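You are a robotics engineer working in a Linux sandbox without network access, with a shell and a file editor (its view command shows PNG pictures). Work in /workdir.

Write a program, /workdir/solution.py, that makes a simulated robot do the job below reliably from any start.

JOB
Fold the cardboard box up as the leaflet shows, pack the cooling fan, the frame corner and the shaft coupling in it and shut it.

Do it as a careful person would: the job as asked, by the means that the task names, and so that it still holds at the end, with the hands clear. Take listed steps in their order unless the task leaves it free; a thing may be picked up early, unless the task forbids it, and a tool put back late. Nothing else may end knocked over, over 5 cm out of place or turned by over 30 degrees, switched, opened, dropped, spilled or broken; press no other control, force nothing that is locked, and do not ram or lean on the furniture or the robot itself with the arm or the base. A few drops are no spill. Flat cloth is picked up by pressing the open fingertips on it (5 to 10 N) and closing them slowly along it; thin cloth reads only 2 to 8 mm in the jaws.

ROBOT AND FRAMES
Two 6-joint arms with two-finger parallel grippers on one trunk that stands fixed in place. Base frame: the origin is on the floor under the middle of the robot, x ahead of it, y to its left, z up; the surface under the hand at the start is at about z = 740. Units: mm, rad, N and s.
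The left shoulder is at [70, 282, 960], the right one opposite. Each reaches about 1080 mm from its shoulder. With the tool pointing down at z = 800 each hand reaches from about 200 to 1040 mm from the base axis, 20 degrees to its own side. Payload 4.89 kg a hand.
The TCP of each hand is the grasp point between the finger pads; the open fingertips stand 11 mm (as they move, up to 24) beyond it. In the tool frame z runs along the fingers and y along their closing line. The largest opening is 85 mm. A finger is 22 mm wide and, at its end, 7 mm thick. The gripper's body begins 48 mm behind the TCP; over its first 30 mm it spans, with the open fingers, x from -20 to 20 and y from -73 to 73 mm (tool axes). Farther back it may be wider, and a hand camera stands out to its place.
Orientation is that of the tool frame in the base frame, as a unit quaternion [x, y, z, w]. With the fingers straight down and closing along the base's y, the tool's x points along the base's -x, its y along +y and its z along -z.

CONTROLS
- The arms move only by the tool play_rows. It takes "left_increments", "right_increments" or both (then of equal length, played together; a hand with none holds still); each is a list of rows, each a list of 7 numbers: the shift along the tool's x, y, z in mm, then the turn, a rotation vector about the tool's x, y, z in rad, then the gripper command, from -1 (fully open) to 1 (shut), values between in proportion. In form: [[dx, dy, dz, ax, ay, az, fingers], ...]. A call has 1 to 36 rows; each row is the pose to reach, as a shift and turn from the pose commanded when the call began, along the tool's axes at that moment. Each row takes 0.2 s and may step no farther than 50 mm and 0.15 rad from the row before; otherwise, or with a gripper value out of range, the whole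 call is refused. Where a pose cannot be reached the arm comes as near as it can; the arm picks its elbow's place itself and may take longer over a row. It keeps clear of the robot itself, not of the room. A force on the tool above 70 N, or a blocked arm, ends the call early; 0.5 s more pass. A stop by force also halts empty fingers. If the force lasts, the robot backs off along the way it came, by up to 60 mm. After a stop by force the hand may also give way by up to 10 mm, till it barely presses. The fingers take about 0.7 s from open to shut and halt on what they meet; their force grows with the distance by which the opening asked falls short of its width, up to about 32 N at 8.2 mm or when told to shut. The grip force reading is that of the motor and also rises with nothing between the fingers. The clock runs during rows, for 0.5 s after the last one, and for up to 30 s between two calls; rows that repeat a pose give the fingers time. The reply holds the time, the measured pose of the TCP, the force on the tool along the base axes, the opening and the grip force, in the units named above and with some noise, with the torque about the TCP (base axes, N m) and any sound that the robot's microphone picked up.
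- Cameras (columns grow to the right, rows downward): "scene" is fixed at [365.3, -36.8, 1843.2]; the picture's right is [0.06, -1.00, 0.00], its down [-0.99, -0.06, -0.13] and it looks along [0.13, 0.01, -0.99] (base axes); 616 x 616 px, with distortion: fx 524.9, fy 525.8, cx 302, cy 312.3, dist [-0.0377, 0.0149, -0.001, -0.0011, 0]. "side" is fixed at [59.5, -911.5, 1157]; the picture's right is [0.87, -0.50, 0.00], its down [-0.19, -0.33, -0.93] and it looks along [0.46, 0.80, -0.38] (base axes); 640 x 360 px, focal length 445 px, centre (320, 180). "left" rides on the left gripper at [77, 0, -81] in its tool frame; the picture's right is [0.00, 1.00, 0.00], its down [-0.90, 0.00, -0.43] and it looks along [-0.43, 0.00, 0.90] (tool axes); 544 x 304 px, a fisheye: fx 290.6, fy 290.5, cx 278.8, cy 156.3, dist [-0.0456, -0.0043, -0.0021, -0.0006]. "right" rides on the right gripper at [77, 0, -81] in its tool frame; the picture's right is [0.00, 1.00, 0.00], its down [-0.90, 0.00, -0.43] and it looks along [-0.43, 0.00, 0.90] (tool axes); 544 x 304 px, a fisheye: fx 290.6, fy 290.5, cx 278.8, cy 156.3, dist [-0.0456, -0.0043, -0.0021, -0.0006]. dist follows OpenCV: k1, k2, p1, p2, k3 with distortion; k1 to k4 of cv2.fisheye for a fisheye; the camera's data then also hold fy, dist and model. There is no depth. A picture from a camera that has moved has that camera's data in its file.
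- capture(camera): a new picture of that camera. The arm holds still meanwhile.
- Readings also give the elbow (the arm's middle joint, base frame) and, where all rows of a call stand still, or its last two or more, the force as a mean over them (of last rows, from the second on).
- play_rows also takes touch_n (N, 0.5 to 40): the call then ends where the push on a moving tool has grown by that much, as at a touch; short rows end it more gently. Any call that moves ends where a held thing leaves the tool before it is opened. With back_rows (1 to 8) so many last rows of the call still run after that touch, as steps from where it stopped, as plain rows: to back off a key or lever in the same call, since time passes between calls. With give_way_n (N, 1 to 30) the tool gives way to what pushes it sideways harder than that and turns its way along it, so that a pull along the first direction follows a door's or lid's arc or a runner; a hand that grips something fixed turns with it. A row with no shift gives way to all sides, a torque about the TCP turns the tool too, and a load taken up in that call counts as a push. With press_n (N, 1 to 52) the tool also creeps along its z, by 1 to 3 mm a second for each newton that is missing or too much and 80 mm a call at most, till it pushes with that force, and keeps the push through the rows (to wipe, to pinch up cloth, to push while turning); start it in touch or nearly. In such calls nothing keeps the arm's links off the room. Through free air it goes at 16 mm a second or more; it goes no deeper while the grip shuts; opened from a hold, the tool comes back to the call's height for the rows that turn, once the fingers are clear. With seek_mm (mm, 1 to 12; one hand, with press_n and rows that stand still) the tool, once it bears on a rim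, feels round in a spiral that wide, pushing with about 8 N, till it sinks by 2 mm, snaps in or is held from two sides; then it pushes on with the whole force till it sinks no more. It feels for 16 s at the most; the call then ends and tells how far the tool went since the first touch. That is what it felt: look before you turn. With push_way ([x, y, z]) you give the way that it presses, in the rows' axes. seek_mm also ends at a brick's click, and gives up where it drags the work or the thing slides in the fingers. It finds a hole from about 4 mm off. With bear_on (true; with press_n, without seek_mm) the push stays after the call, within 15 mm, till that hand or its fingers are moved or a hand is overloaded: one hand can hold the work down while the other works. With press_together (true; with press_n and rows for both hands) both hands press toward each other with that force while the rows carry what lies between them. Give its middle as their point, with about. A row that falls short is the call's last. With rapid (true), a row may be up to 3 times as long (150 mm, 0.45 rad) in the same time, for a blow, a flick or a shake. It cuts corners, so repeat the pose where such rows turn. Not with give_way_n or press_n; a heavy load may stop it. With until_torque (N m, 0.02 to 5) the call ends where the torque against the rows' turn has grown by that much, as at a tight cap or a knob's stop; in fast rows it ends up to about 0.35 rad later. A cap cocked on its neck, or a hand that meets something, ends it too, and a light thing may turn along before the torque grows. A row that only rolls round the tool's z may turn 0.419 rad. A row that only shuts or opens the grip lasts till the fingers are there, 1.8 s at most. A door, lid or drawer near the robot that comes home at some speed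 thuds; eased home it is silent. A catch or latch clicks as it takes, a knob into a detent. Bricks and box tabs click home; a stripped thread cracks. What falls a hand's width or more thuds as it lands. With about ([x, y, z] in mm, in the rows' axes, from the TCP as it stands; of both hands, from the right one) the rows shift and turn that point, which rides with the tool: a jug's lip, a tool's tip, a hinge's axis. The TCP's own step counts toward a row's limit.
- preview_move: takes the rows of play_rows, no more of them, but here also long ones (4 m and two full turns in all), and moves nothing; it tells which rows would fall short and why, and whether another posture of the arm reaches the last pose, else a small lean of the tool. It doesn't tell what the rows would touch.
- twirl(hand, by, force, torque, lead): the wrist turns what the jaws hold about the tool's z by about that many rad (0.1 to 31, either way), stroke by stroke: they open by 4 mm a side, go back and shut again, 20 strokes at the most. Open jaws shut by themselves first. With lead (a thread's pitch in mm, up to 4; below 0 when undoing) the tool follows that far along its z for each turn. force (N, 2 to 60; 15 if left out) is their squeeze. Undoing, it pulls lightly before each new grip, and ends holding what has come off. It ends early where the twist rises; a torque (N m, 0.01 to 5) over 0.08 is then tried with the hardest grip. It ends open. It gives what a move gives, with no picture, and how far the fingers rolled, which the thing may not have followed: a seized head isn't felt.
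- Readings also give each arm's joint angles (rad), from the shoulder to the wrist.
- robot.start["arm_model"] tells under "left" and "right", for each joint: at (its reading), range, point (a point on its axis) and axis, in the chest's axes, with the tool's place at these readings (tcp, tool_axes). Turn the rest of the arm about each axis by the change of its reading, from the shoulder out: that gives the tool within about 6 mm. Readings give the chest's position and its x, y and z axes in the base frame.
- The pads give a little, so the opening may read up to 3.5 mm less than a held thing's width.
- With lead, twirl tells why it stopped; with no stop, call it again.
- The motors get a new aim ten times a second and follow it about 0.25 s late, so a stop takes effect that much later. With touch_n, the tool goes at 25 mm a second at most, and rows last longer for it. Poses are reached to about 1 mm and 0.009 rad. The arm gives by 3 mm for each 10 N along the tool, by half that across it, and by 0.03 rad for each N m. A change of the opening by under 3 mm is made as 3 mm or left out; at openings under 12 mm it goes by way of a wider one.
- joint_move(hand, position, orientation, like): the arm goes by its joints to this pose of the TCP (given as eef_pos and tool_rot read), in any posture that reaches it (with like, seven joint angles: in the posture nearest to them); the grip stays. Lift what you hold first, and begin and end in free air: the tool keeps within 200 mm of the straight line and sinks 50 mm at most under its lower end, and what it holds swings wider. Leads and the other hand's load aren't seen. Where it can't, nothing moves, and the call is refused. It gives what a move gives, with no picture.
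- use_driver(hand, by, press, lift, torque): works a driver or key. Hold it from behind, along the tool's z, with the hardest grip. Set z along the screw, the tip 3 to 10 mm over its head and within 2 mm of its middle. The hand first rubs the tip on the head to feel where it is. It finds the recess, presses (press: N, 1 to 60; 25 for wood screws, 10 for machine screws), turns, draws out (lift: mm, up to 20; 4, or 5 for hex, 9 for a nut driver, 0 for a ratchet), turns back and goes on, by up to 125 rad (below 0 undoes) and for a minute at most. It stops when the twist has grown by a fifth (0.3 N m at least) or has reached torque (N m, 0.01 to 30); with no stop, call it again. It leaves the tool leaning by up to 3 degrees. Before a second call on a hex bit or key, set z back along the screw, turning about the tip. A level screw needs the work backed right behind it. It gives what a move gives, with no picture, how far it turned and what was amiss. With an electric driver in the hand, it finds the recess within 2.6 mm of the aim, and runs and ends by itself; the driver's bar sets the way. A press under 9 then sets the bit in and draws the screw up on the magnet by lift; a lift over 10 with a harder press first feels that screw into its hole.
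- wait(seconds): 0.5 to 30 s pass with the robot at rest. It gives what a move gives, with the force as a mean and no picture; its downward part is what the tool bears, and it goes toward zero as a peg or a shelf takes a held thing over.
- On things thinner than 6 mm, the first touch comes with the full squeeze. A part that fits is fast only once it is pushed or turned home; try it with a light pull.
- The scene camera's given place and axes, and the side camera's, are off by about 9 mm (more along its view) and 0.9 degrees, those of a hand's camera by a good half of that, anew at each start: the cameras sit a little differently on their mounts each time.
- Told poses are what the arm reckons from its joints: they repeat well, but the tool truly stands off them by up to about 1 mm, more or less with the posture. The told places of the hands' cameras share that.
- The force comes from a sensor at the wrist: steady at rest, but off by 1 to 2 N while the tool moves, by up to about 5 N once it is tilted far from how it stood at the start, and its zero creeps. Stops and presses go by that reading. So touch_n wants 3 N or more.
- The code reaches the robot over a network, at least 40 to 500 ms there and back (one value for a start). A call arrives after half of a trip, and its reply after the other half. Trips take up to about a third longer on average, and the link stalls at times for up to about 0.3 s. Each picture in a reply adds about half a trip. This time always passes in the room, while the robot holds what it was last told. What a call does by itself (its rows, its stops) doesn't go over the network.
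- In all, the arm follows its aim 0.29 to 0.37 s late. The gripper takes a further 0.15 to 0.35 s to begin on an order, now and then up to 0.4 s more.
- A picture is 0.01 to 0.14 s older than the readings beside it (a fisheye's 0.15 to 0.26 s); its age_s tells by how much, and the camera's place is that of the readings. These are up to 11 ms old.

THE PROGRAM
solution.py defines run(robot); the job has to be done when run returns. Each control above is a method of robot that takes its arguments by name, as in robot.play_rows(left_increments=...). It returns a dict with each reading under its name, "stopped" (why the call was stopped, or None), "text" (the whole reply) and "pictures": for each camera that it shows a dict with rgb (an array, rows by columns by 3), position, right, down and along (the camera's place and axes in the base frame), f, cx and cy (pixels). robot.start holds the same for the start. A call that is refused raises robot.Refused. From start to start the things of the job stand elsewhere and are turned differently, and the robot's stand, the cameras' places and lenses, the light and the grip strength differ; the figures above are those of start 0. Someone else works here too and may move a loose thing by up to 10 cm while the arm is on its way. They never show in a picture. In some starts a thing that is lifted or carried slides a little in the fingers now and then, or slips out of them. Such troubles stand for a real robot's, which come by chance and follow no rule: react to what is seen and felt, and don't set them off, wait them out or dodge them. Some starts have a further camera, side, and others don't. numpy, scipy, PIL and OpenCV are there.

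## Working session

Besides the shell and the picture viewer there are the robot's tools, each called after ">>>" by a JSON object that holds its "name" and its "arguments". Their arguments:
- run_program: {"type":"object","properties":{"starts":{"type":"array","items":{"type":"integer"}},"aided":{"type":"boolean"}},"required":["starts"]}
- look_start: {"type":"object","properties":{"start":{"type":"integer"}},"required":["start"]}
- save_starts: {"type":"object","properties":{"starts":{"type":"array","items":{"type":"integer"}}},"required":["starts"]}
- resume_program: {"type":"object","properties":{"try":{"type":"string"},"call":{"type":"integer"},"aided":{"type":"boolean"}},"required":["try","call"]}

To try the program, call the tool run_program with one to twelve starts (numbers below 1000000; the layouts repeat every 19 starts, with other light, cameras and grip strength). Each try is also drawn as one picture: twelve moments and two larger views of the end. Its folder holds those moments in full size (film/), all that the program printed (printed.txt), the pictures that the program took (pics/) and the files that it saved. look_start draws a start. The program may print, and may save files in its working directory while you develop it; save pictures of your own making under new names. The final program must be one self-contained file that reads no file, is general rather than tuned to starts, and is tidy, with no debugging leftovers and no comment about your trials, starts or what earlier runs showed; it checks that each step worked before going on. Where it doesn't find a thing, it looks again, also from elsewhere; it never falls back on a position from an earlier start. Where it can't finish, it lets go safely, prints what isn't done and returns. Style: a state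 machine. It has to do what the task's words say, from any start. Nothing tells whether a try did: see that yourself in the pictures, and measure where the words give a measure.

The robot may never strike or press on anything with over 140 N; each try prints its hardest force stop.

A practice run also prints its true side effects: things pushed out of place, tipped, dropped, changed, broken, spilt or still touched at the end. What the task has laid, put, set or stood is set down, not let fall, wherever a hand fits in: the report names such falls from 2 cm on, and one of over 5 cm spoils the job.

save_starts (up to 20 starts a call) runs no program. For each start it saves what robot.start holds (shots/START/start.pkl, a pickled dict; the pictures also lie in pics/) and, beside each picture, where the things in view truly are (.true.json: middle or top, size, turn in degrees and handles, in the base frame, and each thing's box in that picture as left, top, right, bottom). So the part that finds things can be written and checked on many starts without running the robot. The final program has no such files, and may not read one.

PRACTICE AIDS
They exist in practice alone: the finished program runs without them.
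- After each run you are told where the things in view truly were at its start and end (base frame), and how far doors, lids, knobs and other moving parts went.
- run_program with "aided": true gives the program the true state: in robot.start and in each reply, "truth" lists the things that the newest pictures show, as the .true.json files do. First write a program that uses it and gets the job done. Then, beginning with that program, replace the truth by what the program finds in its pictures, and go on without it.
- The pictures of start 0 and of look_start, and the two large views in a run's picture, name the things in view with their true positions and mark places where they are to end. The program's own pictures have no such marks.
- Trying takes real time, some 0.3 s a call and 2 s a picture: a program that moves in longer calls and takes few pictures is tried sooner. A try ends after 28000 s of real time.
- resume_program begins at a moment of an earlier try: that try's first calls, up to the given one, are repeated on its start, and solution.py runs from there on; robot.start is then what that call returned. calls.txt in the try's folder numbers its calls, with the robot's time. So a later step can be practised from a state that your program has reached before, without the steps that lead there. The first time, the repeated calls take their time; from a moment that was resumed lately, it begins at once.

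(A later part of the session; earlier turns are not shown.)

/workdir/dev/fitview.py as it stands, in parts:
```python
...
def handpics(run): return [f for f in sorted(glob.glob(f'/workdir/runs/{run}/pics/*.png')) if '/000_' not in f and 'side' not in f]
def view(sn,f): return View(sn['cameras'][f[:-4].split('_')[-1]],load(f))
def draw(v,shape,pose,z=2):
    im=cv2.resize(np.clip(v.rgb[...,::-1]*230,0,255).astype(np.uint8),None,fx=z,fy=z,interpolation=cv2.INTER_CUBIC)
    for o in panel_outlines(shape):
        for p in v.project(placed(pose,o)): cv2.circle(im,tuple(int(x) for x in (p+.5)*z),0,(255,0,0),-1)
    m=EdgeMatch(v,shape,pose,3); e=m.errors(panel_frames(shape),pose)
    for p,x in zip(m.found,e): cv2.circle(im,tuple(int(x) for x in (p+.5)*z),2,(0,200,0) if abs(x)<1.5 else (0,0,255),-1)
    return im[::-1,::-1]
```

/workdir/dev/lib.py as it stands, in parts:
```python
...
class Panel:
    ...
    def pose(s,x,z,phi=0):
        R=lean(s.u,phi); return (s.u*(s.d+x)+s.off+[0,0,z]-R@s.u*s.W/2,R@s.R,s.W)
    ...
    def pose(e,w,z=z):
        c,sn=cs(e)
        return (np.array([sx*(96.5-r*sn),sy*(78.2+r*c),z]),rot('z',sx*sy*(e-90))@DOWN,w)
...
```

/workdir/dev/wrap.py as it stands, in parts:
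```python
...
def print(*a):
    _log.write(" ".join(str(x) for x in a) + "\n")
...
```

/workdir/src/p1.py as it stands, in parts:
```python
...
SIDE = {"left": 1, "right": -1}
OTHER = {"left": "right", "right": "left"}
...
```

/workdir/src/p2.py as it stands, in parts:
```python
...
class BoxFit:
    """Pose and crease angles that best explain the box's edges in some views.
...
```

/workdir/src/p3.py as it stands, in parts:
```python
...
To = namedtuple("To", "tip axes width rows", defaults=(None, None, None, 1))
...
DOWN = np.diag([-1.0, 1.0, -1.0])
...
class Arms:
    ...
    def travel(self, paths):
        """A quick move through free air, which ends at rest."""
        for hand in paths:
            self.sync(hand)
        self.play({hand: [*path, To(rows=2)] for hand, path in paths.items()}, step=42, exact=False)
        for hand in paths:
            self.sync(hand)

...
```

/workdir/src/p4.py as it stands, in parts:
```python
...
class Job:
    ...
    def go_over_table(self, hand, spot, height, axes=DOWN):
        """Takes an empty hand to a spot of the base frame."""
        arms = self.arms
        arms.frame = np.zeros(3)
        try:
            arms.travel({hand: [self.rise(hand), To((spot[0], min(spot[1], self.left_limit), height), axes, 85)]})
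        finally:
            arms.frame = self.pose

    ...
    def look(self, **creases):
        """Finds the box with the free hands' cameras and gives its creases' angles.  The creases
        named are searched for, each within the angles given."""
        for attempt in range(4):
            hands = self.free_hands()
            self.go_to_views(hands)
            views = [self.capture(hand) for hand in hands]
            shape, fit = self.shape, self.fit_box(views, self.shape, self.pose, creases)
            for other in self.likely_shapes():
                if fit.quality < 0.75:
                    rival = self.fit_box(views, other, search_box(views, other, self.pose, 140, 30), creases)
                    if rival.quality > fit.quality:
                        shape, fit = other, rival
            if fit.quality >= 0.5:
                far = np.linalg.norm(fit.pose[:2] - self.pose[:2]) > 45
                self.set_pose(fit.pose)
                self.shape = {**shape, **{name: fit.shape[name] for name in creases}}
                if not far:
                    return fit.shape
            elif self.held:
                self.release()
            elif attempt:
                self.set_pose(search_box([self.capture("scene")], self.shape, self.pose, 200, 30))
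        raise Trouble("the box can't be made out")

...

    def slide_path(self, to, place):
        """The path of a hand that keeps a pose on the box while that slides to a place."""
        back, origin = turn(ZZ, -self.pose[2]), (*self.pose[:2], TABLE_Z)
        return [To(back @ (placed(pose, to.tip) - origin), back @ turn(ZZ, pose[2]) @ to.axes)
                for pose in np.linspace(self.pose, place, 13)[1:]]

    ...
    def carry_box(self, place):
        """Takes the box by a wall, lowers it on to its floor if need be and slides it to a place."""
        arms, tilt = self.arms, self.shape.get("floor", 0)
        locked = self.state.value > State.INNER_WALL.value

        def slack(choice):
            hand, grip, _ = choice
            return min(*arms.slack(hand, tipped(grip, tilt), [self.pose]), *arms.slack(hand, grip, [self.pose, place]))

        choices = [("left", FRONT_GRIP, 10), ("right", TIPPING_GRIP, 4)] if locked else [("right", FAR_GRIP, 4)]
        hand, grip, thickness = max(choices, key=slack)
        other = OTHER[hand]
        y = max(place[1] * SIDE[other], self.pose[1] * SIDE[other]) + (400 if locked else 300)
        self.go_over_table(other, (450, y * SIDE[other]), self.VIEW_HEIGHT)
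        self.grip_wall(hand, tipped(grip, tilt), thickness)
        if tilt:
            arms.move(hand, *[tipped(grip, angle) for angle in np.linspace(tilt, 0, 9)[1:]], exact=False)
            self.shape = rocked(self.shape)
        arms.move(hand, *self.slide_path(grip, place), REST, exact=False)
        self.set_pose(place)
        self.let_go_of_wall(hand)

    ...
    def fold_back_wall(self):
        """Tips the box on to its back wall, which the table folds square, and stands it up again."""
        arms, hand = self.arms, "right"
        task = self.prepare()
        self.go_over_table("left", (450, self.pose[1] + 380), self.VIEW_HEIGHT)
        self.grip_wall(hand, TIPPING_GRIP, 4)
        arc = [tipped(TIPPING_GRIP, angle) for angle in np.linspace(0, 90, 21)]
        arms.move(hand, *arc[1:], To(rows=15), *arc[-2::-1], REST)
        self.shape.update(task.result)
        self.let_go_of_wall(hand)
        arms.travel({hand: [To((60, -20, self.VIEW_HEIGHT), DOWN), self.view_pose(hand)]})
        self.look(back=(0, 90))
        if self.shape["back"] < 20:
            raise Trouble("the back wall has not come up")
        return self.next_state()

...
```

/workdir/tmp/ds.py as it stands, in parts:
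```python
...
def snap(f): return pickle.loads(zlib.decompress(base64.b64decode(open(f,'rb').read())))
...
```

```bash
cd /workdir && cat src/p1.py src/p2.py src/p3.py src/p4.py > tmp/sol.py && grep -n "#204 \|#200 \|#208 \|^==" runs/061_start214/log.txt | grep "fit\|==" | tail -14; ls runs/061_start214/pics | grep -E "^(19|20|21)" | grep png; cat > tmp/q.py <<'P'
from dev.fitview import *
ims=[]
for run in ('061_start214','059_start110','061_start210'):
    sn=snap(run,'PACK',0)
    fs=[f for f in handpics(run) if int(f.split('/')[-1][:3])<=sn['n']]
    fs=[f for f in fs][-3:-1]
    row=[]
    for f in fs:
        v=view(sn,f); fit=BoxFit([v],sn['plain']['shape'],sn['plain']['pose'])
        print(f,fit.quality,{k:round(x) for k,x in fit.shape.items()})
        row.append(draw(v,fit.shape,fit.pose,2)[:, 150:-150])
    ims.append(np.hstack(row))
cv2.imwrite('tmp/a.png',np.vstack(ims))
P
PYTHONPATH=$PYTHONPATH:/workdir python3 tmp/q.py
```

```text
140:== FAR_WING #147 400s pics 26 
156:== FLAP #163 445s pics 28 
167:== NEAR_WING #174 469s pics 29 
196:  #204 547s fit r q0.56 [56.] [541.1 -56.4   0.2] moved [ 1.7 -1.2 -0.1]  {'far wing': 96}  0.2s
197:  #204 547s fit r q0.19 [19.] [549.7 -91.   -0.1] moved [ 6.3  0.2 -0.4]    0.2s
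198:== STAND #204 547s pics 35 
201:  #208 555s fit l+r q0.75 [75. 74.] [540.6 -54.9   0.2] moved [-0.5  1.6  0. ]  {'far front ear': 86, 'far wing': 96}  0.3s
202:  #208 555s fit l+r q0.73 [71. 75.] [540.8 -54.8   0.2] moved [ 3.7 -2.4 -0. ]  {'far wing': 96}  0.2s
203:  #208 555s fit l+r q0.18 [11. 24.] [566.4 -43.8 -15.8] moved [1.3 8.7 2. ]  {'near side': 83, 'back': 20, 'far wing': 95}  0.2s
216:== PACK #220 582s pics 40 
237:== PACK #238 620s pics 44 
257:== PACK #256 659s pics 48 
276:== SHUT #274 696s pics 52 
295:== end #293 740s pics 56 {}
190_right.png
201_right.png
213_right.png
216_left.png
217_right.png
/workdir/runs/061_start214/pics/213_right.png 0.0 {'far side': 89, 'far front ear': 90, 'far back ear': 86, 'near side': 89, 'near front ear': 90, 'near back ear': 86, 'front': 89, 'rim': 90, 'inner': 90, 'back': 30, 'far wing': 90, 'flap': 53, 'near wing': 90}
/workdir/runs/061_start214/pics/216_left.png 0.07446808510638298 {'far side': 88, 'far front ear': 90, 'far back ear': 86, 'near side': 89, 'near front ear': 90, 'near back ear': 86, 'front': 87, 'rim': 90, 'inner': 90, 'back': 29, 'far wing': 90, 'flap': 51, 'near wing': 90}
/workdir/runs/059_start110/pics/186_right.png 0.5876777251184834 {'far side': 93, 'far front ear': 90, 'far back ear': 86, 'near side': 87, 'near front ear': 90, 'near back ear': 86, 'front': 87, 'rim': 90, 'inner': 90, 'back': 24, 'far wing': 95, 'flap': 51, 'near wing': 90}
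/workdir/runs/059_start110/pics/192_right.png 0.21052631578947367 {'far side': 89, 'far front ear': 90, 'far back ear': 86, 'near side': 87, 'near front ear': 90, 'near back ear': 86, 'front': 88, 'rim': 90, 'inner': 90, 'back': 27, 'far wing': 95, 'flap': 52, 'near wing': 90}
/workdir/runs/061_start210/pics/218_right.png 0.08196721311475409 {'far side': 90, 'far front ear': 90, 'far back ear': 86, 'near side': 89, 'near front ear': 90, 'near back ear': 86, 'front': 90, 'rim': 90, 'inner': 90, 'back': 27, 'far wing': 96, 'flap': 53, 'near wing': 85}
/workdir/runs/061_start210/pics/221_left.png 0.05389221556886228 {'far side': 90, 'far front ear': 90, 'far back ear': 87, 'near side': 89, 'near front ear': 90, 'near back ear': 86, 'front': 90, 'rim': 90, 'inner': 90, 'back': 30, 'far wing': 96, 'flap': 53, 'near wing': 85}
```

View /workdir/tmp/a.png

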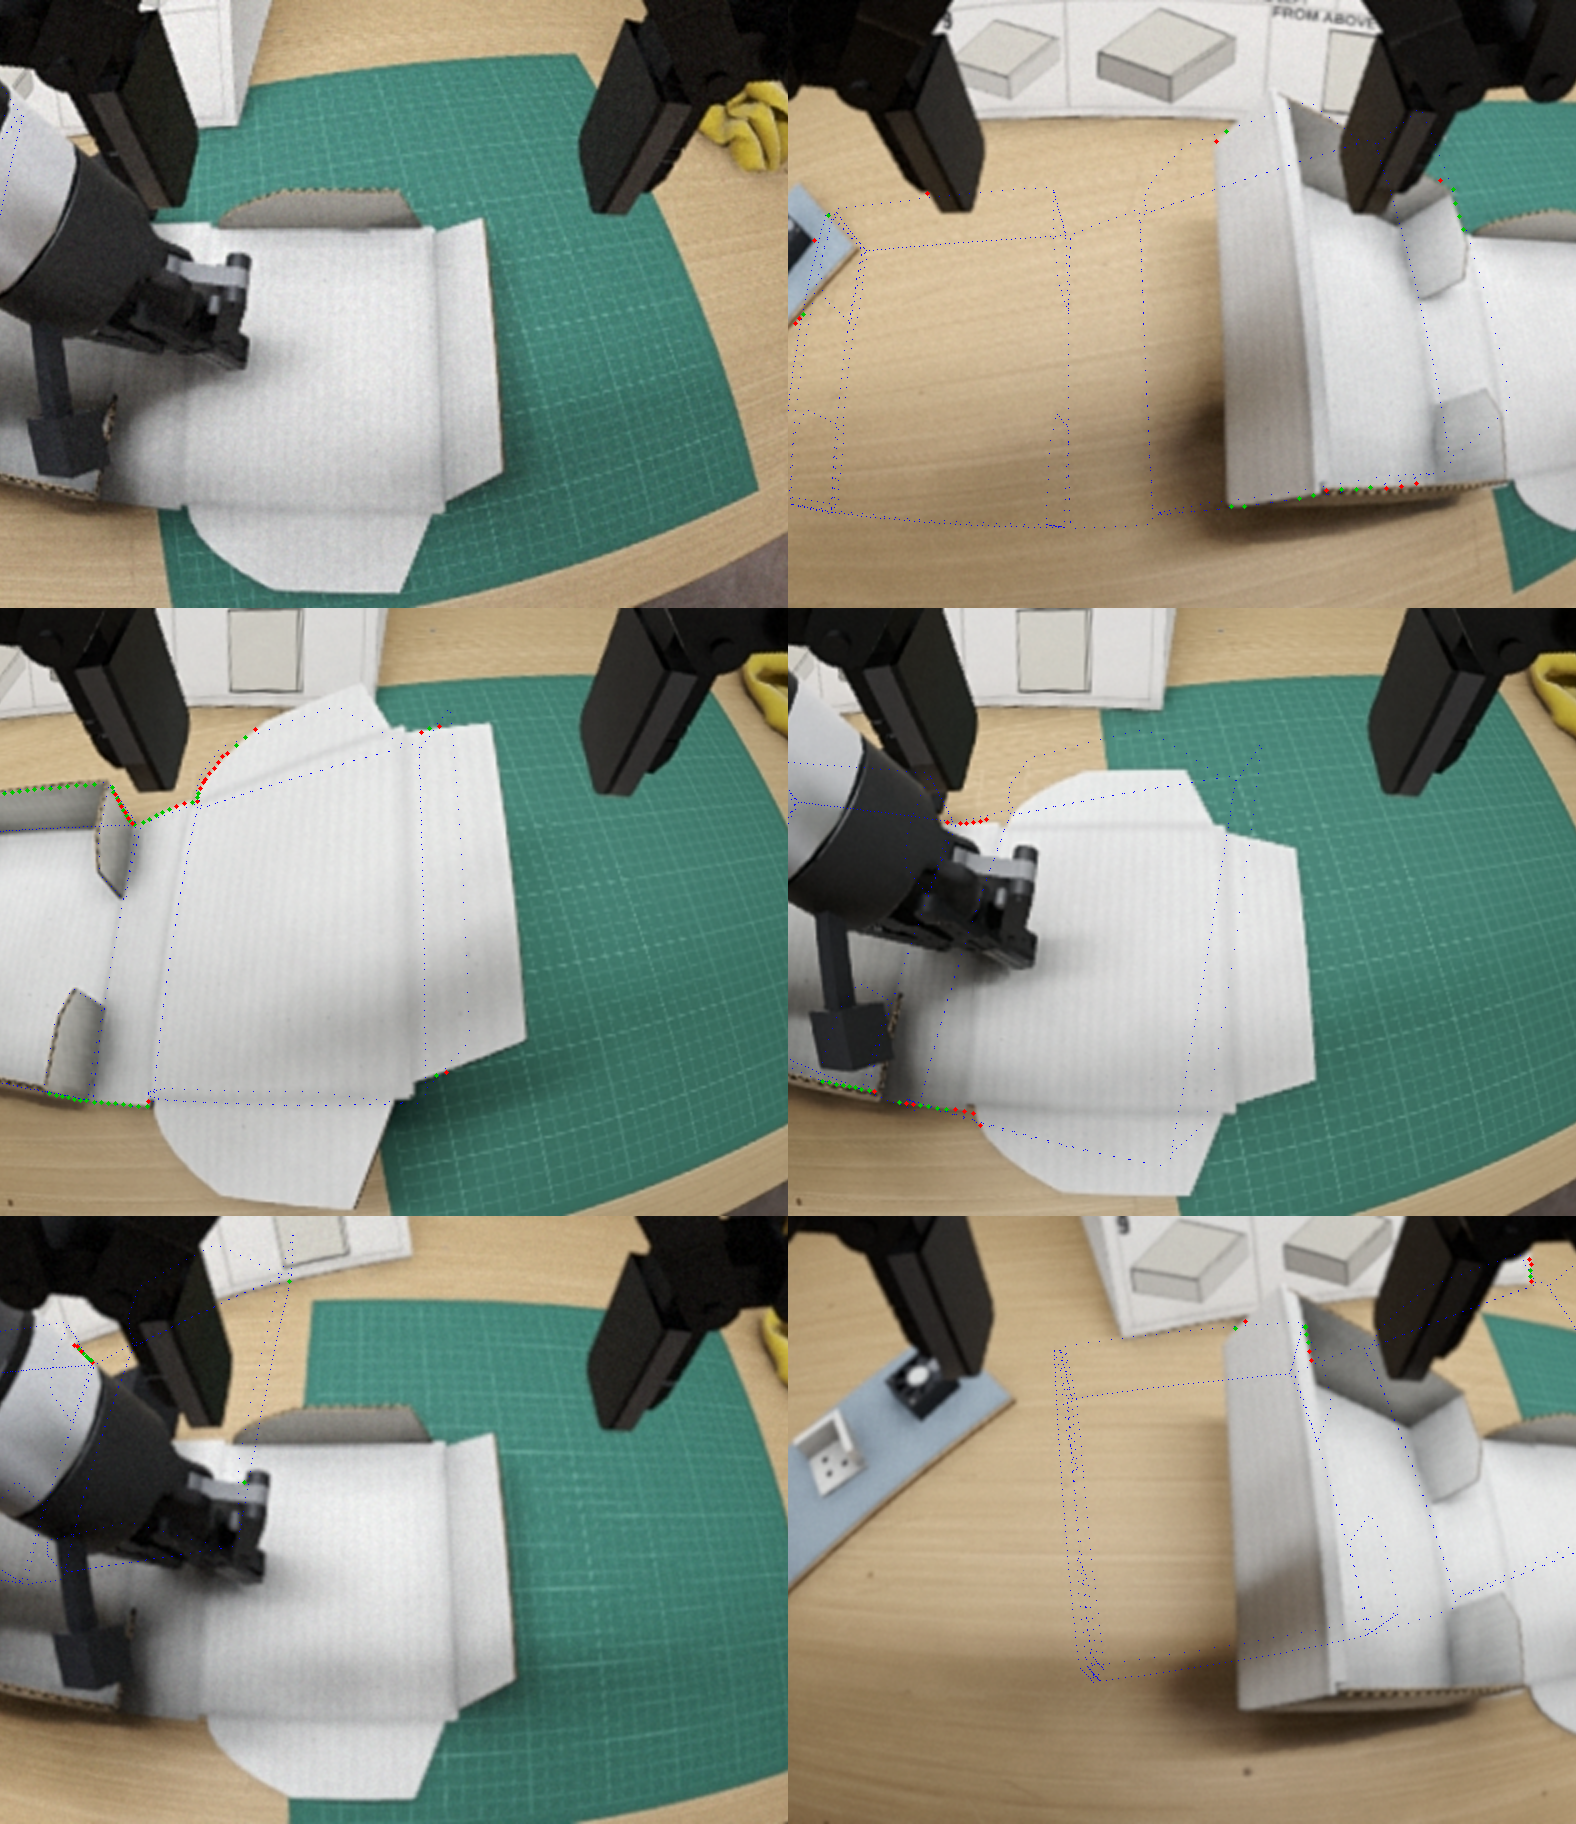

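```bash
cd /workdir && cat > tmp/q.py <<'P'
from dev.fitview import *
ims=[]
for run in ('061_start214','059_start111','061_start210'):
    sn=snap(run,'PACK',0)
    n=int(re.search(r'== PACK #\d+ \d+s pics (\d+)',open(f'/workdir/runs/{run}/log.txt').read())[1])
    fs=handpics(run)[n-3:n-1]
    row=[]
    for f in fs:
        v=view(sn,f); fit=BoxFit([v],sn['plain']['shape'],sn['plain']['pose'])
        print(f,fit.quality,{k:round(x) for k,x in fit.shape.items()})
        row.append(draw(v,fit.shape,fit.pose,2)[:, 150:-150])
    ims.append(np.hstack(row))
cv2.imwrite('tmp/a.png',np.vstack(ims))
P
PYTHONPATH=$PYTHONPATH:/workdir python3 tmp/q.py
```

```text
/workdir/runs/061_start214/pics/260_left.png 0.5891472868217055 {'far side': 94, 'far front ear': 90, 'far back ear': 86, 'near side': 89, 'near front ear': 90, 'near back ear': 86, 'front': 83, 'rim': 90, 'inner': 90, 'back': 28, 'far wing': 94, 'flap': 52, 'near wing': 90}
/workdir/runs/061_start214/pics/261_right.png 0.7055214723926381 {'far side': 92, 'far front ear': 90, 'far back ear': 86, 'near side': 87, 'near front ear': 89, 'near back ear': 86, 'front': 89, 'rim': 90, 'inner': 90, 'back': 29, 'far wing': 91, 'flap': 53, 'near wing': 90}
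/workdir/runs/059_start111/pics/265_left.png 0.5447761194029851 {'far side': 94, 'far front ear': 90, 'far back ear': 87, 'near side': 89, 'near front ear': 90, 'near back ear': 86, 'front': 86, 'rim': 90, 'inner': 90, 'back': 28, 'far wing': 95, 'flap': 51, 'near wing': 90}
/workdir/runs/059_start111/pics/266_right.png 0.6686046511627907 {'far side': 92, 'far front ear': 90, 'far back ear': 86, 'near side': 88, 'near front ear': 90, 'near back ear': 86, 'front': 85, 'rim': 90, 'inner': 90, 'back': 31, 'far wing': 90, 'flap': 52, 'near wing': 90}
/workdir/runs/061_start210/pics/265_left.png 0.6240601503759399 {'far side': 94, 'far front ear': 90, 'far back ear': 87, 'near side': 89, 'near front ear': 90, 'near back ear': 86, 'front': 87, 'rim': 90, 'inner': 90, 'back': 28, 'far wing': 96, 'flap': 51, 'near wing': 85}
/workdir/runs/061_start210/pics/266_right.png 0.6595744680851063 {'far side': 92, 'far front ear': 90, 'far back ear': 86, 'near side': 88, 'near front ear': 90, 'near back ear': 86, 'front': 88, 'rim': 90, 'inner': 90, 'back': 29, 'far wing': 96, 'flap': 50, 'near wing': 85}
```

View /workdir/tmp/a.png

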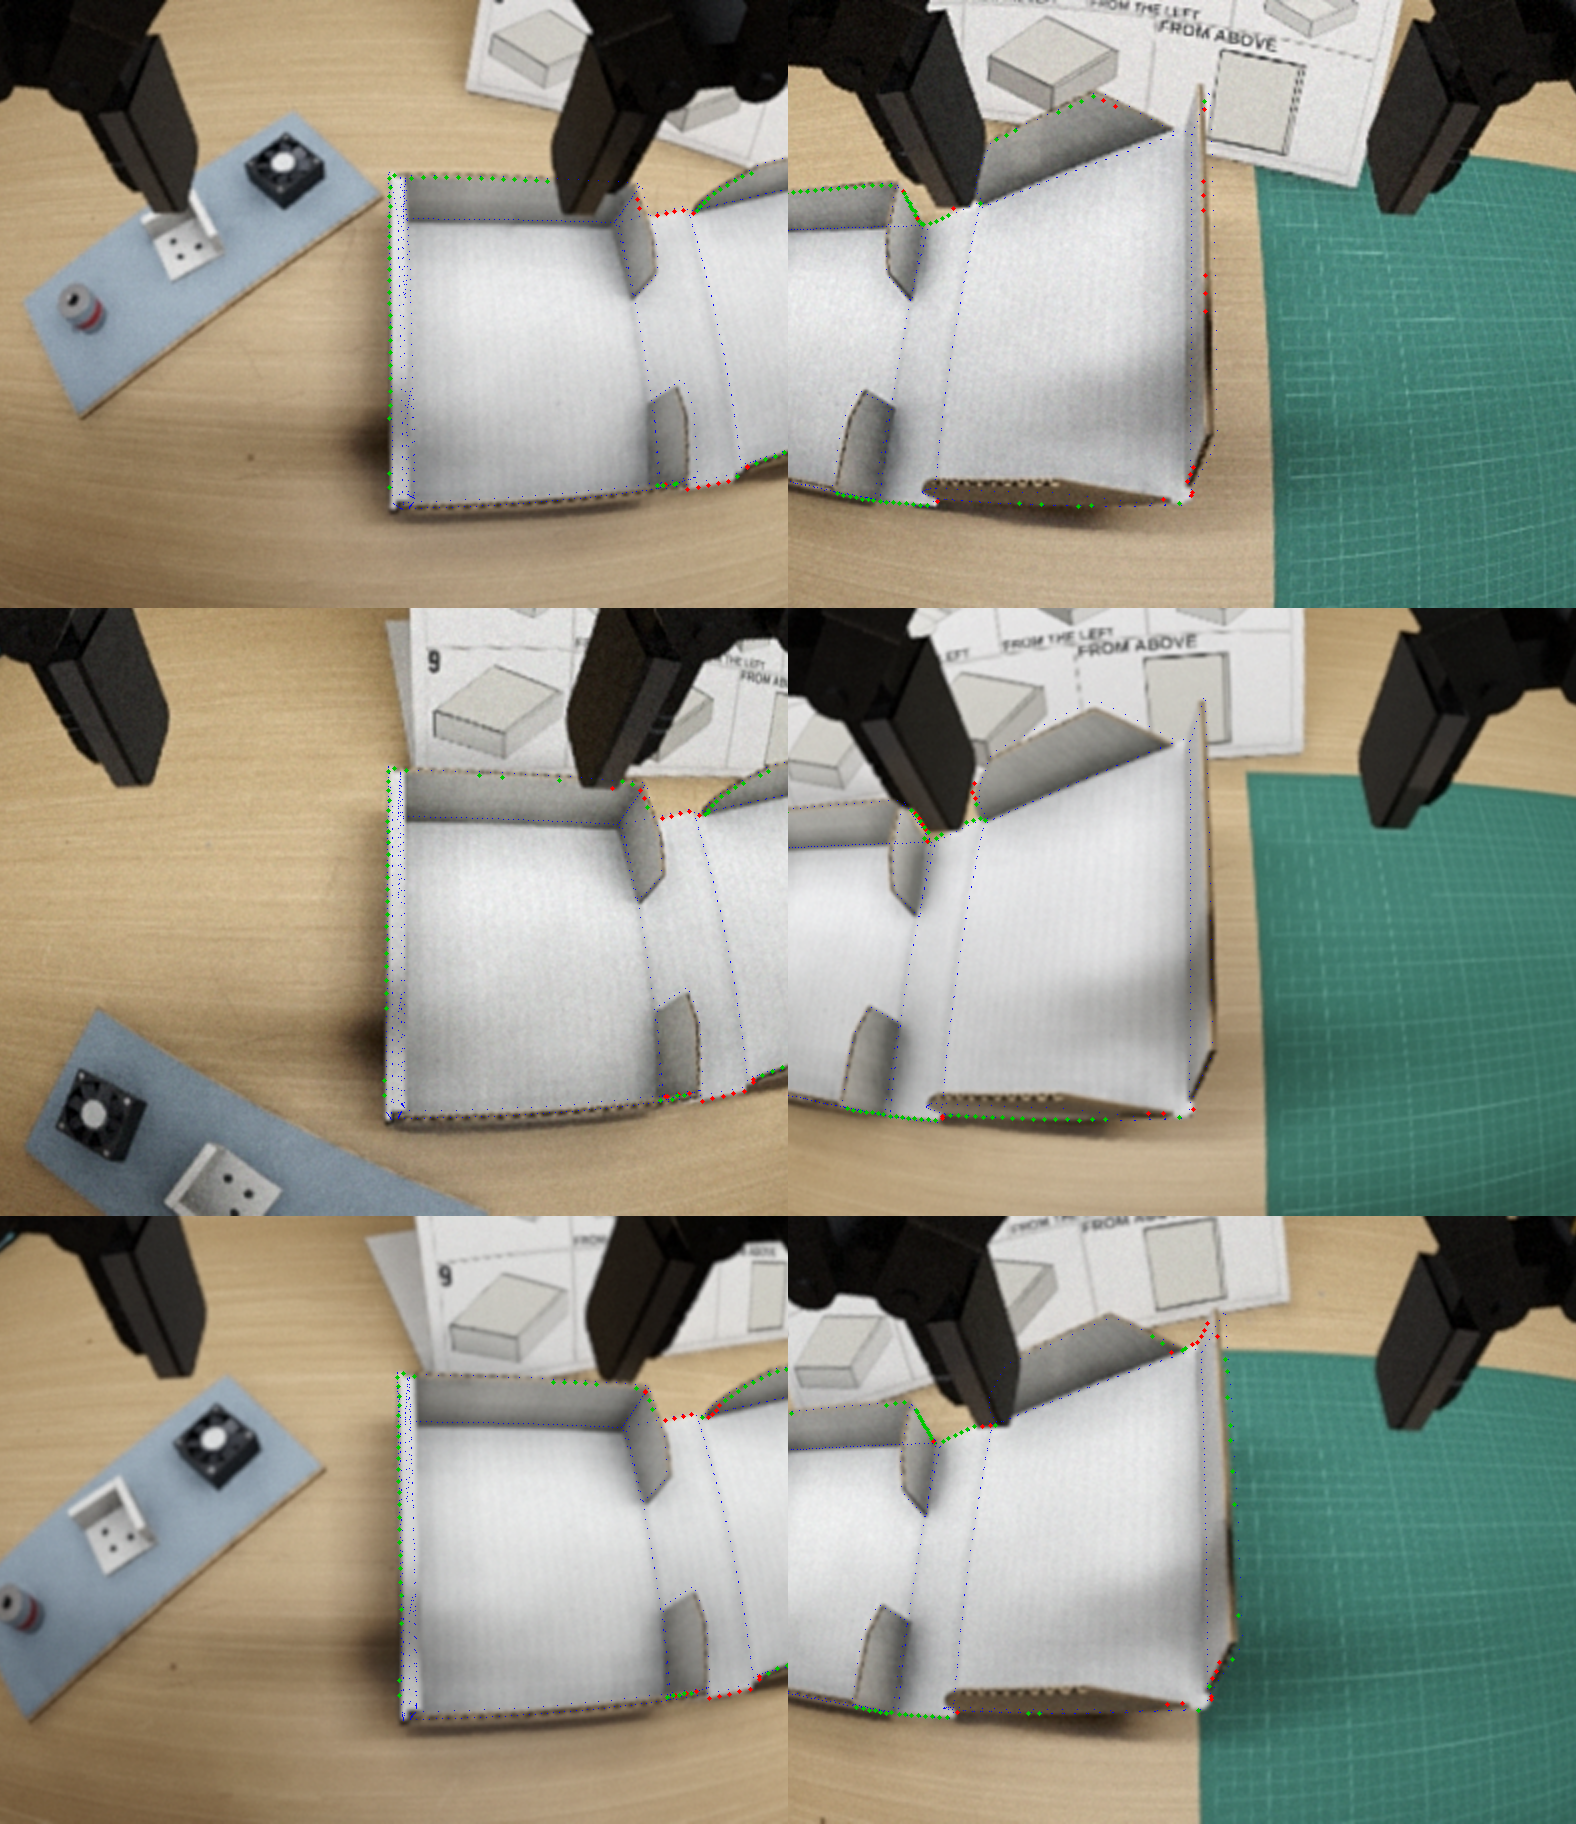

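```bash
cd /workdir && python3 - <<'P'
s=open('src/p4.py').read()
s=s.replace("if fit.quality >= 0.5:","if fit.quality >= 0.45:")
old='''        arms = self.arms
        arms.travel({"right": [To((0, -45, 110), DOWN, 85), To((0, -45, 45))]})
'''
new='''        arms = self.arms
        self.stand_aside("left", place, 300)
        arms.travel({"right": [To((0, -45, 110), DOWN, 85), To((0, -45, 45))]})
'''
assert old in s; s=s.replace(old,new)
old='''        other = OTHER[hand]
        y = max(place[1] * SIDE[other], self.pose[1] * SIDE[other]) + (400 if locked else 300)
        self.go_over_table(other, (450, y * SIDE[other]), self.VIEW_HEIGHT)
'''
new='''        self.stand_aside(OTHER[hand], place, 400 if locked else 300)
'''
assert old in s; s=s.replace(old,new)
old='''        self.go_over_table("left", (450, self.pose[1] + 380), self.VIEW_HEIGHT)
'''
new='''        self.stand_aside("left", self.pose, 380)
'''
assert old in s; s=s.replace(old,new)
old='''    def slide_path(self, to, place):'''
new='''    def stand_aside(self, hand, place, gap):
        """Takes a hand out of the way of the other one, which is to bring the box to a place."""
        y = max(place[1] * SIDE[hand], self.pose[1] * SIDE[hand]) + gap
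        self.go_over_table(hand, (450, y * SIDE[hand]), self.VIEW_HEIGHT)

    def slide_path(self, to, place):'''
s=s.replace(old,new)
open('src/p4.py','w').write(s)
P
grep -n "meet the other" -B12 runs/061_start212/log.txt | head -60
cat src/p1.py src/p2.py src/p3.py src/p4.py > solution.py; python3 -m py_compile solution.py; awk 'length>120' solution.py; python3 -m pyflakes solution.py 2>&1 | head; grep -n "open(\|truth\|pickle" solution.py; wc -l solution.py
```

```text
1-== SURVEY #0 0s pics 0 
2-    #1 2s L [670.9 196.3 310.1] F[-0.3  0.4  0. ] w85 R [ 637.4 -372.8  310.2] F[-0.6  0.1  0.9] w85    
3-    #3 6s L [-22.4  87.1 235.1] F[0.  0.1 0. ] w85 R [ -22.7 -157.7  235. ] F[ 0.  -0.5  0.5] w85    
4-    #6 12s L [-22.9 152.9 235. ] F[-0.1  0.1  0.4] w85 R [ -22.9 -222.9  235.3] F[-0.4 -0.3  0.4] w85    
5-    #9 15s L [-40.  120.  235.4] F[ 0.1  0.3 -0.3] w85 R [ -40.5 -189.9  235.1] F[-0.8 -0.3  0.3] w85    
6-  #11 15s fit l+r+l+r+l+r q0.98 [ 98.  99.  97.  98.  99. 100.] [ 505.3 -251.    21.7] moved [1.3 1.  0.7]    0.3s
7-== FAR_SIDE #11 15s pics 7 
8-    #12 18s R [ -39.9 -190.1  234.8] F[-0.2 -0.5 -0.6] w85    
9-  #14 18s fit l+r q0.99 [ 98. 100.] [ 505.4 -251.1   21.7] moved [ 0.2 -0.1 -0. ]    0.0s
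10-  plan FAR_SIDE from [ 505.4 -251.1   21.7] margin [-12.] to [ 460.  -251.1   21.7] work [33.4] body [37.5] 1 previews 0.3s
11-    #16 22s R [ -0.1 -44.5  46.4] F[-0.6 -0.7  1. ] w85    
12:    #17 24s R [ -0.  -44.6  46.5] F[-0.7 -0.7  0.9] w85 right hand out of reach, approached as far as the arm can: row 1 (row 1: the arm would meet the other arm; short by 17.0 mm and 0.0 rad)   
python3.13: No module named pyflakes
1625 solution.py
```

>>> {"name": "run_program", "arguments": {"starts": [300,301,302,303,304,305,306,307,308,309,310,311]}}

```text
start 300: the program ran to its end; ended at 791 s after 278 calls; force stops 0; side effects: none; picture: runs/062_start300/film.png
truly, at the start (base frame, mm): cardboard box middle [428.0, -38.0, 741.0], turned -178.0 degrees; cooling fan middle [650.0, 244.0, 758.0], turned -102.0 degrees; cardboard box inside top [428.0, -40.0, 743.0], turned -178.0 degrees; frame corner middle [569.0, 271.0, 762.0], turned -116.0 degrees; shaft coupling middle [488.0, 298.0, 763.0], turned -108.0 degrees; cardboard box leaflet middle [836.0, -138.0, 873.0], turned -105.0 degrees; cardboard box left back ear middle [555.0, -142.0, 741.0], turned to 0.0 degrees (shut 90.0, open 0.0); cardboard box left side middle [552.0, -34.0, 741.0], turned to 0.0 degrees (shut 90.0, open 0.0); spares board middle [569.0, 271.0, 744.0], turned -108.0 degrees; cardboard box left front ear middle [549.0, 73.0, 741.0], turned to -0.0 degrees (shut 90.0, open 0.0); cardboard box left lid wing middle [548.0, -251.0, 741.0], turned to 0.0 degrees (shut 90.0, open 0.0); cardboard box back wall middle [431.0, -148.0, 741.0], turned to -0.0 degrees (shut 90.0, open 0.0); cardboard box lid middle [435.0, -251.0, 741.0], turned to 0.0 degrees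 (shut 90.0, open 0.0); cardboard box front wall middle [425.0, 71.0, 741.0], turned to -0.0 degrees (shut 90.0, open 0.0); cardboard box wall top middle [424.0, 102.0, 741.0], turned to -0.0 degrees (shut 90.0, open 0.0); cardboard box inner wall middle [423.0, 132.0, 741.0], turned to 0.0 degrees (shut 90.0, open 0.0)
truly, at the end (base frame, mm): cardboard box middle [572.0, -100.0, 741.0], turned 161.0 degrees; cooling fan middle [621.0, -125.0, 753.0], turned -109.0 degrees; cardboard box inside top [572.0, -102.0, 743.0], turned 161.0 degrees; frame corner middle [561.0, -122.0, 757.0], turned -111.0 degrees; shaft coupling middle [520.0, -90.0, 758.0], turned -128.0 degrees; cardboard box wall top middle [598.0, -26.0, 797.0], turned to 88.6 degrees (shut 90.0, open 0.0); cardboard box lid middle [570.0, -107.0, 798.0], turned to 91.6 degrees (shut 90.0, open 0.0); cardboard box lid flap middle [596.0, -34.0, 775.0], turned to 88.1 degrees (shut 90.0, open 0.0); cardboard box right front ear middle [535.0, -4.0, 769.0], turned to 89.6 degrees (shut 90.0, open 0.0); cardboard box inner wall middle [597.0, -29.0, 770.0], turned to 90.7 degrees (shut 90.0, open 0.0); cardboard box front wall middle [599.0, -23.0, 769.0], turned to 89.5 degrees (shut 90.0, open 0.0); cardboard box right lid wing middle [485.0, -73.0, 776.0], turned to 92.1 degrees (shut 90.0, open 0.0); cardboard box right side middle [481.0, -68.0, 769.0], turned to 89.7 degrees (shut 90.0, open 0.0); cardboard box left front ear middle [662.0, -48.0, 769.0], turned to 89.6 degrees (shut 90.0, open 0.0); cardboard box left lid wing middle [657.0, -133.0, 776.0], turned to 93.0 degrees (shut 90.0, open 0.0); cardboard box left side middle [664.0, -132.0, 769.0], turned to 89.8 degrees (shut 90.0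, open 0.0)
truly, parts that move: cardboard box left back ear turns from 90 (shut) to 0 (open) degrees: 0 at the start, -60.5 to 156.8 on the way, 89.5 at the end; cardboard box left side turns from 90 (shut) to 0 (open) degrees: 0 at the start, 0 to 153.8 on the way, 89.8 at the end; cardboard box left front ear turns from 90 (shut) to 0 (open) degrees: -0 at the start, -60.6 to 156.4 on the way, 89.6 at the end; cardboard box left lid wing turns from 90 (shut) to 0 (open) degrees: 0 at the start, 0 to 94 on the way, 93 at the end; cardboard box back wall turns from 90 (shut) to 0 (open) degrees: -0 at the start, -0 to 90.5 on the way, 87.7 at the end; cardboard box lid turns from 90 (shut) to 0 (open) degrees: 0 at the start, -1.1 to 91.6 on the way, 91.6 at the end; cardboard box front wall turns from 90 (shut) to 0 (open) degrees: -0 at the start, -0 to 90.4 on the way, 89.5 at the end; cardboard box wall top turns from 90 (shut) to 0 (open) degrees: -0 at the start, -0 to 97.6 on the way, 88.6 at the end
The box is folded, packed and shut.

start 301: the program ran to its end; ended at 760 s after 298 calls; force stops 0; side effects: none; picture: runs/062_start301/film.png
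truly, at the start (base frame, mm): cardboard box middle [405.0, -161.0, 741.0], turned 164.0 degrees; cooling fan middle [355.0, 280.0, 758.0], turned -19.0 degrees; cardboard box inside top [404.0, -163.0, 743.0], turned 164.0 degrees; frame corner middle [319.0, 203.0, 762.0], turned -33.0 degrees; shaft coupling middle [284.0, 126.0, 763.0], turned -25.0 degrees; cardboard box leaflet middle [707.0, -95.0, 873.0], turned -83.0 degrees; cardboard box left side middle [524.0, -196.0, 741.0], turned to 0.0 degrees (shut 90.0, open 0.0); cardboard box left front ear middle [554.0, -93.0, 741.0], turned to -0.0 degrees (shut 90.0, open 0.0); cardboard box front wall middle [435.0, -56.0, 741.0], turned to -0.0 degrees (shut 90.0, open 0.0); cardboard box left back ear middle [494.0, -299.0, 741.0], turned to 0.0 degrees (shut 90.0, open 0.0); cardboard box wall top middle [444.0, -27.0, 741.0], turned to -0.0 degrees (shut 90.0, open 0.0); cardboard box inner wall middle [453.0, 3.0, 741.0], turned to 0.0 degrees (shut 90.0, open 0.0); cardboard box back wall middle [374.0, -266.0, 741.0], turned to -0.0 degrees (shut 90.0, open 0.0); cardboard box right side middle [286.0, -126.0, 741.0], turned to 0.0 degrees (shut 90.0, open 0.0); cardboard box left lid wing middle [453.0, -401.0, 741.0], turned to 0.0 degrees (shut 90.0, open 0.0); cardboard box right front ear middle [316.0, -23.0, 741.0], turned to -0.0 degrees (shut 90.0, open 0.0)
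truly, at the end (base frame, mm): cardboard box middle [460.0, 37.0, 741.0], turned -180.0 degrees; cooling fan middle [516.0, 34.0, 753.0], turned -90.0 degrees; cardboard box inside top [460.0, 35.0, 743.0], turned -180.0 degrees; frame corner middle [459.0, 14.0, 757.0], turned -90.0 degrees; shaft coupling middle [409.0, 34.0, 758.0], turned -24.0 degrees; cardboard box wall top middle [460.0, 115.0, 797.0], turned to 86.0 degrees (shut 90.0, open 0.0); cardboard box lid middle [460.0, 29.0, 798.0], turned to 91.5 degrees (shut 90.0, open 0.0); cardboard box lid flap middle [460.0, 107.0, 776.0], turned to 88.2 degrees (shut 90.0, open 0.0); cardboard box right front ear middle [393.0, 115.0, 769.0], turned to 89.6 degrees (shut 90.0, open 0.0); cardboard box inner wall middle [460.0, 111.0, 770.0], turned to 93.2 degrees (shut 90.0, open 0.0); cardboard box front wall middle [460.0, 118.0, 769.0], turned to 89.5 degrees (shut 90.0, open 0.0); cardboard box right lid wing middle [369.0, 33.0, 776.0], turned to 92.4 degrees (shut 90.0, open 0.0); cardboard box left front ear middle [527.0, 115.0, 769.0], turned to 89.6 degrees (shut 90.0, open 0.0); cardboard box right side middle [363.0, 36.0, 769.0], turned to 89.6 degrees (shut 90.0, open 0.0); cardboard box left lid wing middle [551.0, 33.0, 777.0], turned to 92.7 degrees (shut 90.0, open 0.0); cardboard box left side middle [557.0, 37.0, 769.0], turned to 89.8 degrees (shut 90.0, open 0.0)
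truly, parts that move: cardboard box left side turns from 90 (shut) to 0 (open) degrees: 0 at the start, 0 to 153.4 on the way, 89.8 at the end; cardboard box left front ear turns from 90 (shut) to 0 (open) degrees: -0 at the start, -59.3 to 157.4 on the way, 89.6 at the end; cardboard box front wall turns from 90 (shut) to 0 (open) degrees: -0 at the start, -0 to 90.4 on the way, 89.5 at the end; cardboard box left back ear turns from 90 (shut) to 0 (open) degrees: 0 at the start, -59.2 to 156.9 on the way, 89.5 at the end; cardboard box wall top turns from 90 (shut) to 0 (open) degrees: -0 at the start, -0 to 97.9 on the way, 86 at the end; cardboard box inner wall turns from 90 (shut) to 0 (open) degrees: 0 at the start, 0 to 109.5 on the way, 93.2 at the end; cardboard box back wall turns from 90 (shut) to 0 (open) degrees: -0 at the start, -0.4 to 90.5 on the way, 87.6 at the end; cardboard box right side turns from 90 (shut) to 0 (open) degrees: 0 at the start, 0 to 151.3 on the way, 89.6 at the end
The box is folded, packed and shut.

start 302: the program ran to its end; ended at 672 s after 290 calls; force stops 0; side effects: none; picture: runs/062_start302/film.png
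truly, at the start (base frame, mm): cardboard box middle [534.0, -306.0, 741.0], turned 177.0 degrees; cooling fan middle [503.0, 206.0, 758.0], turned 71.0 degrees; cardboard box inside top [534.0, -307.0, 743.0], turned 177.0 degrees; frame corner middle [580.0, 171.0, 762.0], turned 57.0 degrees; shaft coupling middle [657.0, 135.0, 763.0], turned 65.0 degrees; spares board middle [580.0, 171.0, 744.0], turned 65.0 degrees; cardboard box right side middle [410.0, -300.0, 741.0], turned to 0.0 degrees (shut 90.0, open 0.0); cardboard box back wall middle [529.0, -415.0, 741.0], turned to -0.0 degrees (shut 90.0, open 0.0); cardboard box front wall middle [539.0, -196.0, 741.0], turned to -0.0 degrees (shut 90.0, open 0.0); cardboard box right back ear middle [405.0, -407.0, 741.0], turned to 0.0 degrees (shut 90.0, open 0.0); cardboard box right front ear middle [415.0, -193.0, 741.0], turned to -0.0 degrees (shut 90.0, open 0.0); cardboard box left side middle [658.0, -311.0, 741.0], turned to 0.0 degrees (shut 90.0, open 0.0); cardboard box wall top middle [541.0, -166.0, 741.0], turned to -0.0 degrees (shut 90.0, open 0.0); cardboard box left back ear middle [653.0, -419.0, 741.0], turned to 0.0 degrees (shut 90.0, open 0.0); cardboard box inner wall middle [542.0, -135.0, 741.0], turned to 0.0 degrees (shut 90.0, open 0.0); cardboard box left front ear middle [663.0, -204.0, 741.0], turned to -0.0 degrees (shut 90.0, open 0.0)
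truly, at the end (base frame, mm): cardboard box middle [565.0, -253.0, 741.0], turned 178.0 degrees; cooling fan middle [613.0, -259.0, 753.0], turned 87.0 degrees; cardboard box inside top [565.0, -255.0, 743.0], turned 178.0 degrees; frame corner middle [566.0, -235.0, 757.0], turned 86.0 degrees; shaft coupling middle [514.0, -254.0, 758.0], turned 63.0 degrees; cardboard box wall top middle [568.0, -174.0, 797.0], turned to 90.0 degrees (shut 90.0, open 0.0); cardboard box lid middle [564.0, -260.0, 798.0], turned to 91.0 degrees (shut 90.0, open 0.0); cardboard box lid flap middle [567.0, -183.0, 777.0], turned to 88.6 degrees (shut 90.0, open 0.0); cardboard box right front ear middle [500.0, -172.0, 769.0], turned to 89.6 degrees (shut 90.0, open 0.0); cardboard box front wall middle [568.0, -171.0, 769.0], turned to 89.5 degrees (shut 90.0, open 0.0); cardboard box inner wall middle [567.0, -178.0, 769.0], turned to 89.3 degrees (shut 90.0, open 0.0); cardboard box right lid wing middle [473.0, -253.0, 777.0], turned to 92.2 degrees (shut 90.0, open 0.0); cardboard box left front ear middle [635.0, -177.0, 769.0], turned to 89.6 degrees (shut 90.0, open 0.0); cardboard box right side middle [468.0, -249.0, 769.0], turned to 89.4 degrees (shut 90.0, open 0.0); cardboard box left lid wing middle [655.0, -260.0, 777.0], turned to 92.8 degrees (shut 90.0, open 0.0); cardboard box left side middle [661.0, -256.0, 769.0], turned to 90.0 degrees (shut 90.0, open 0.0)
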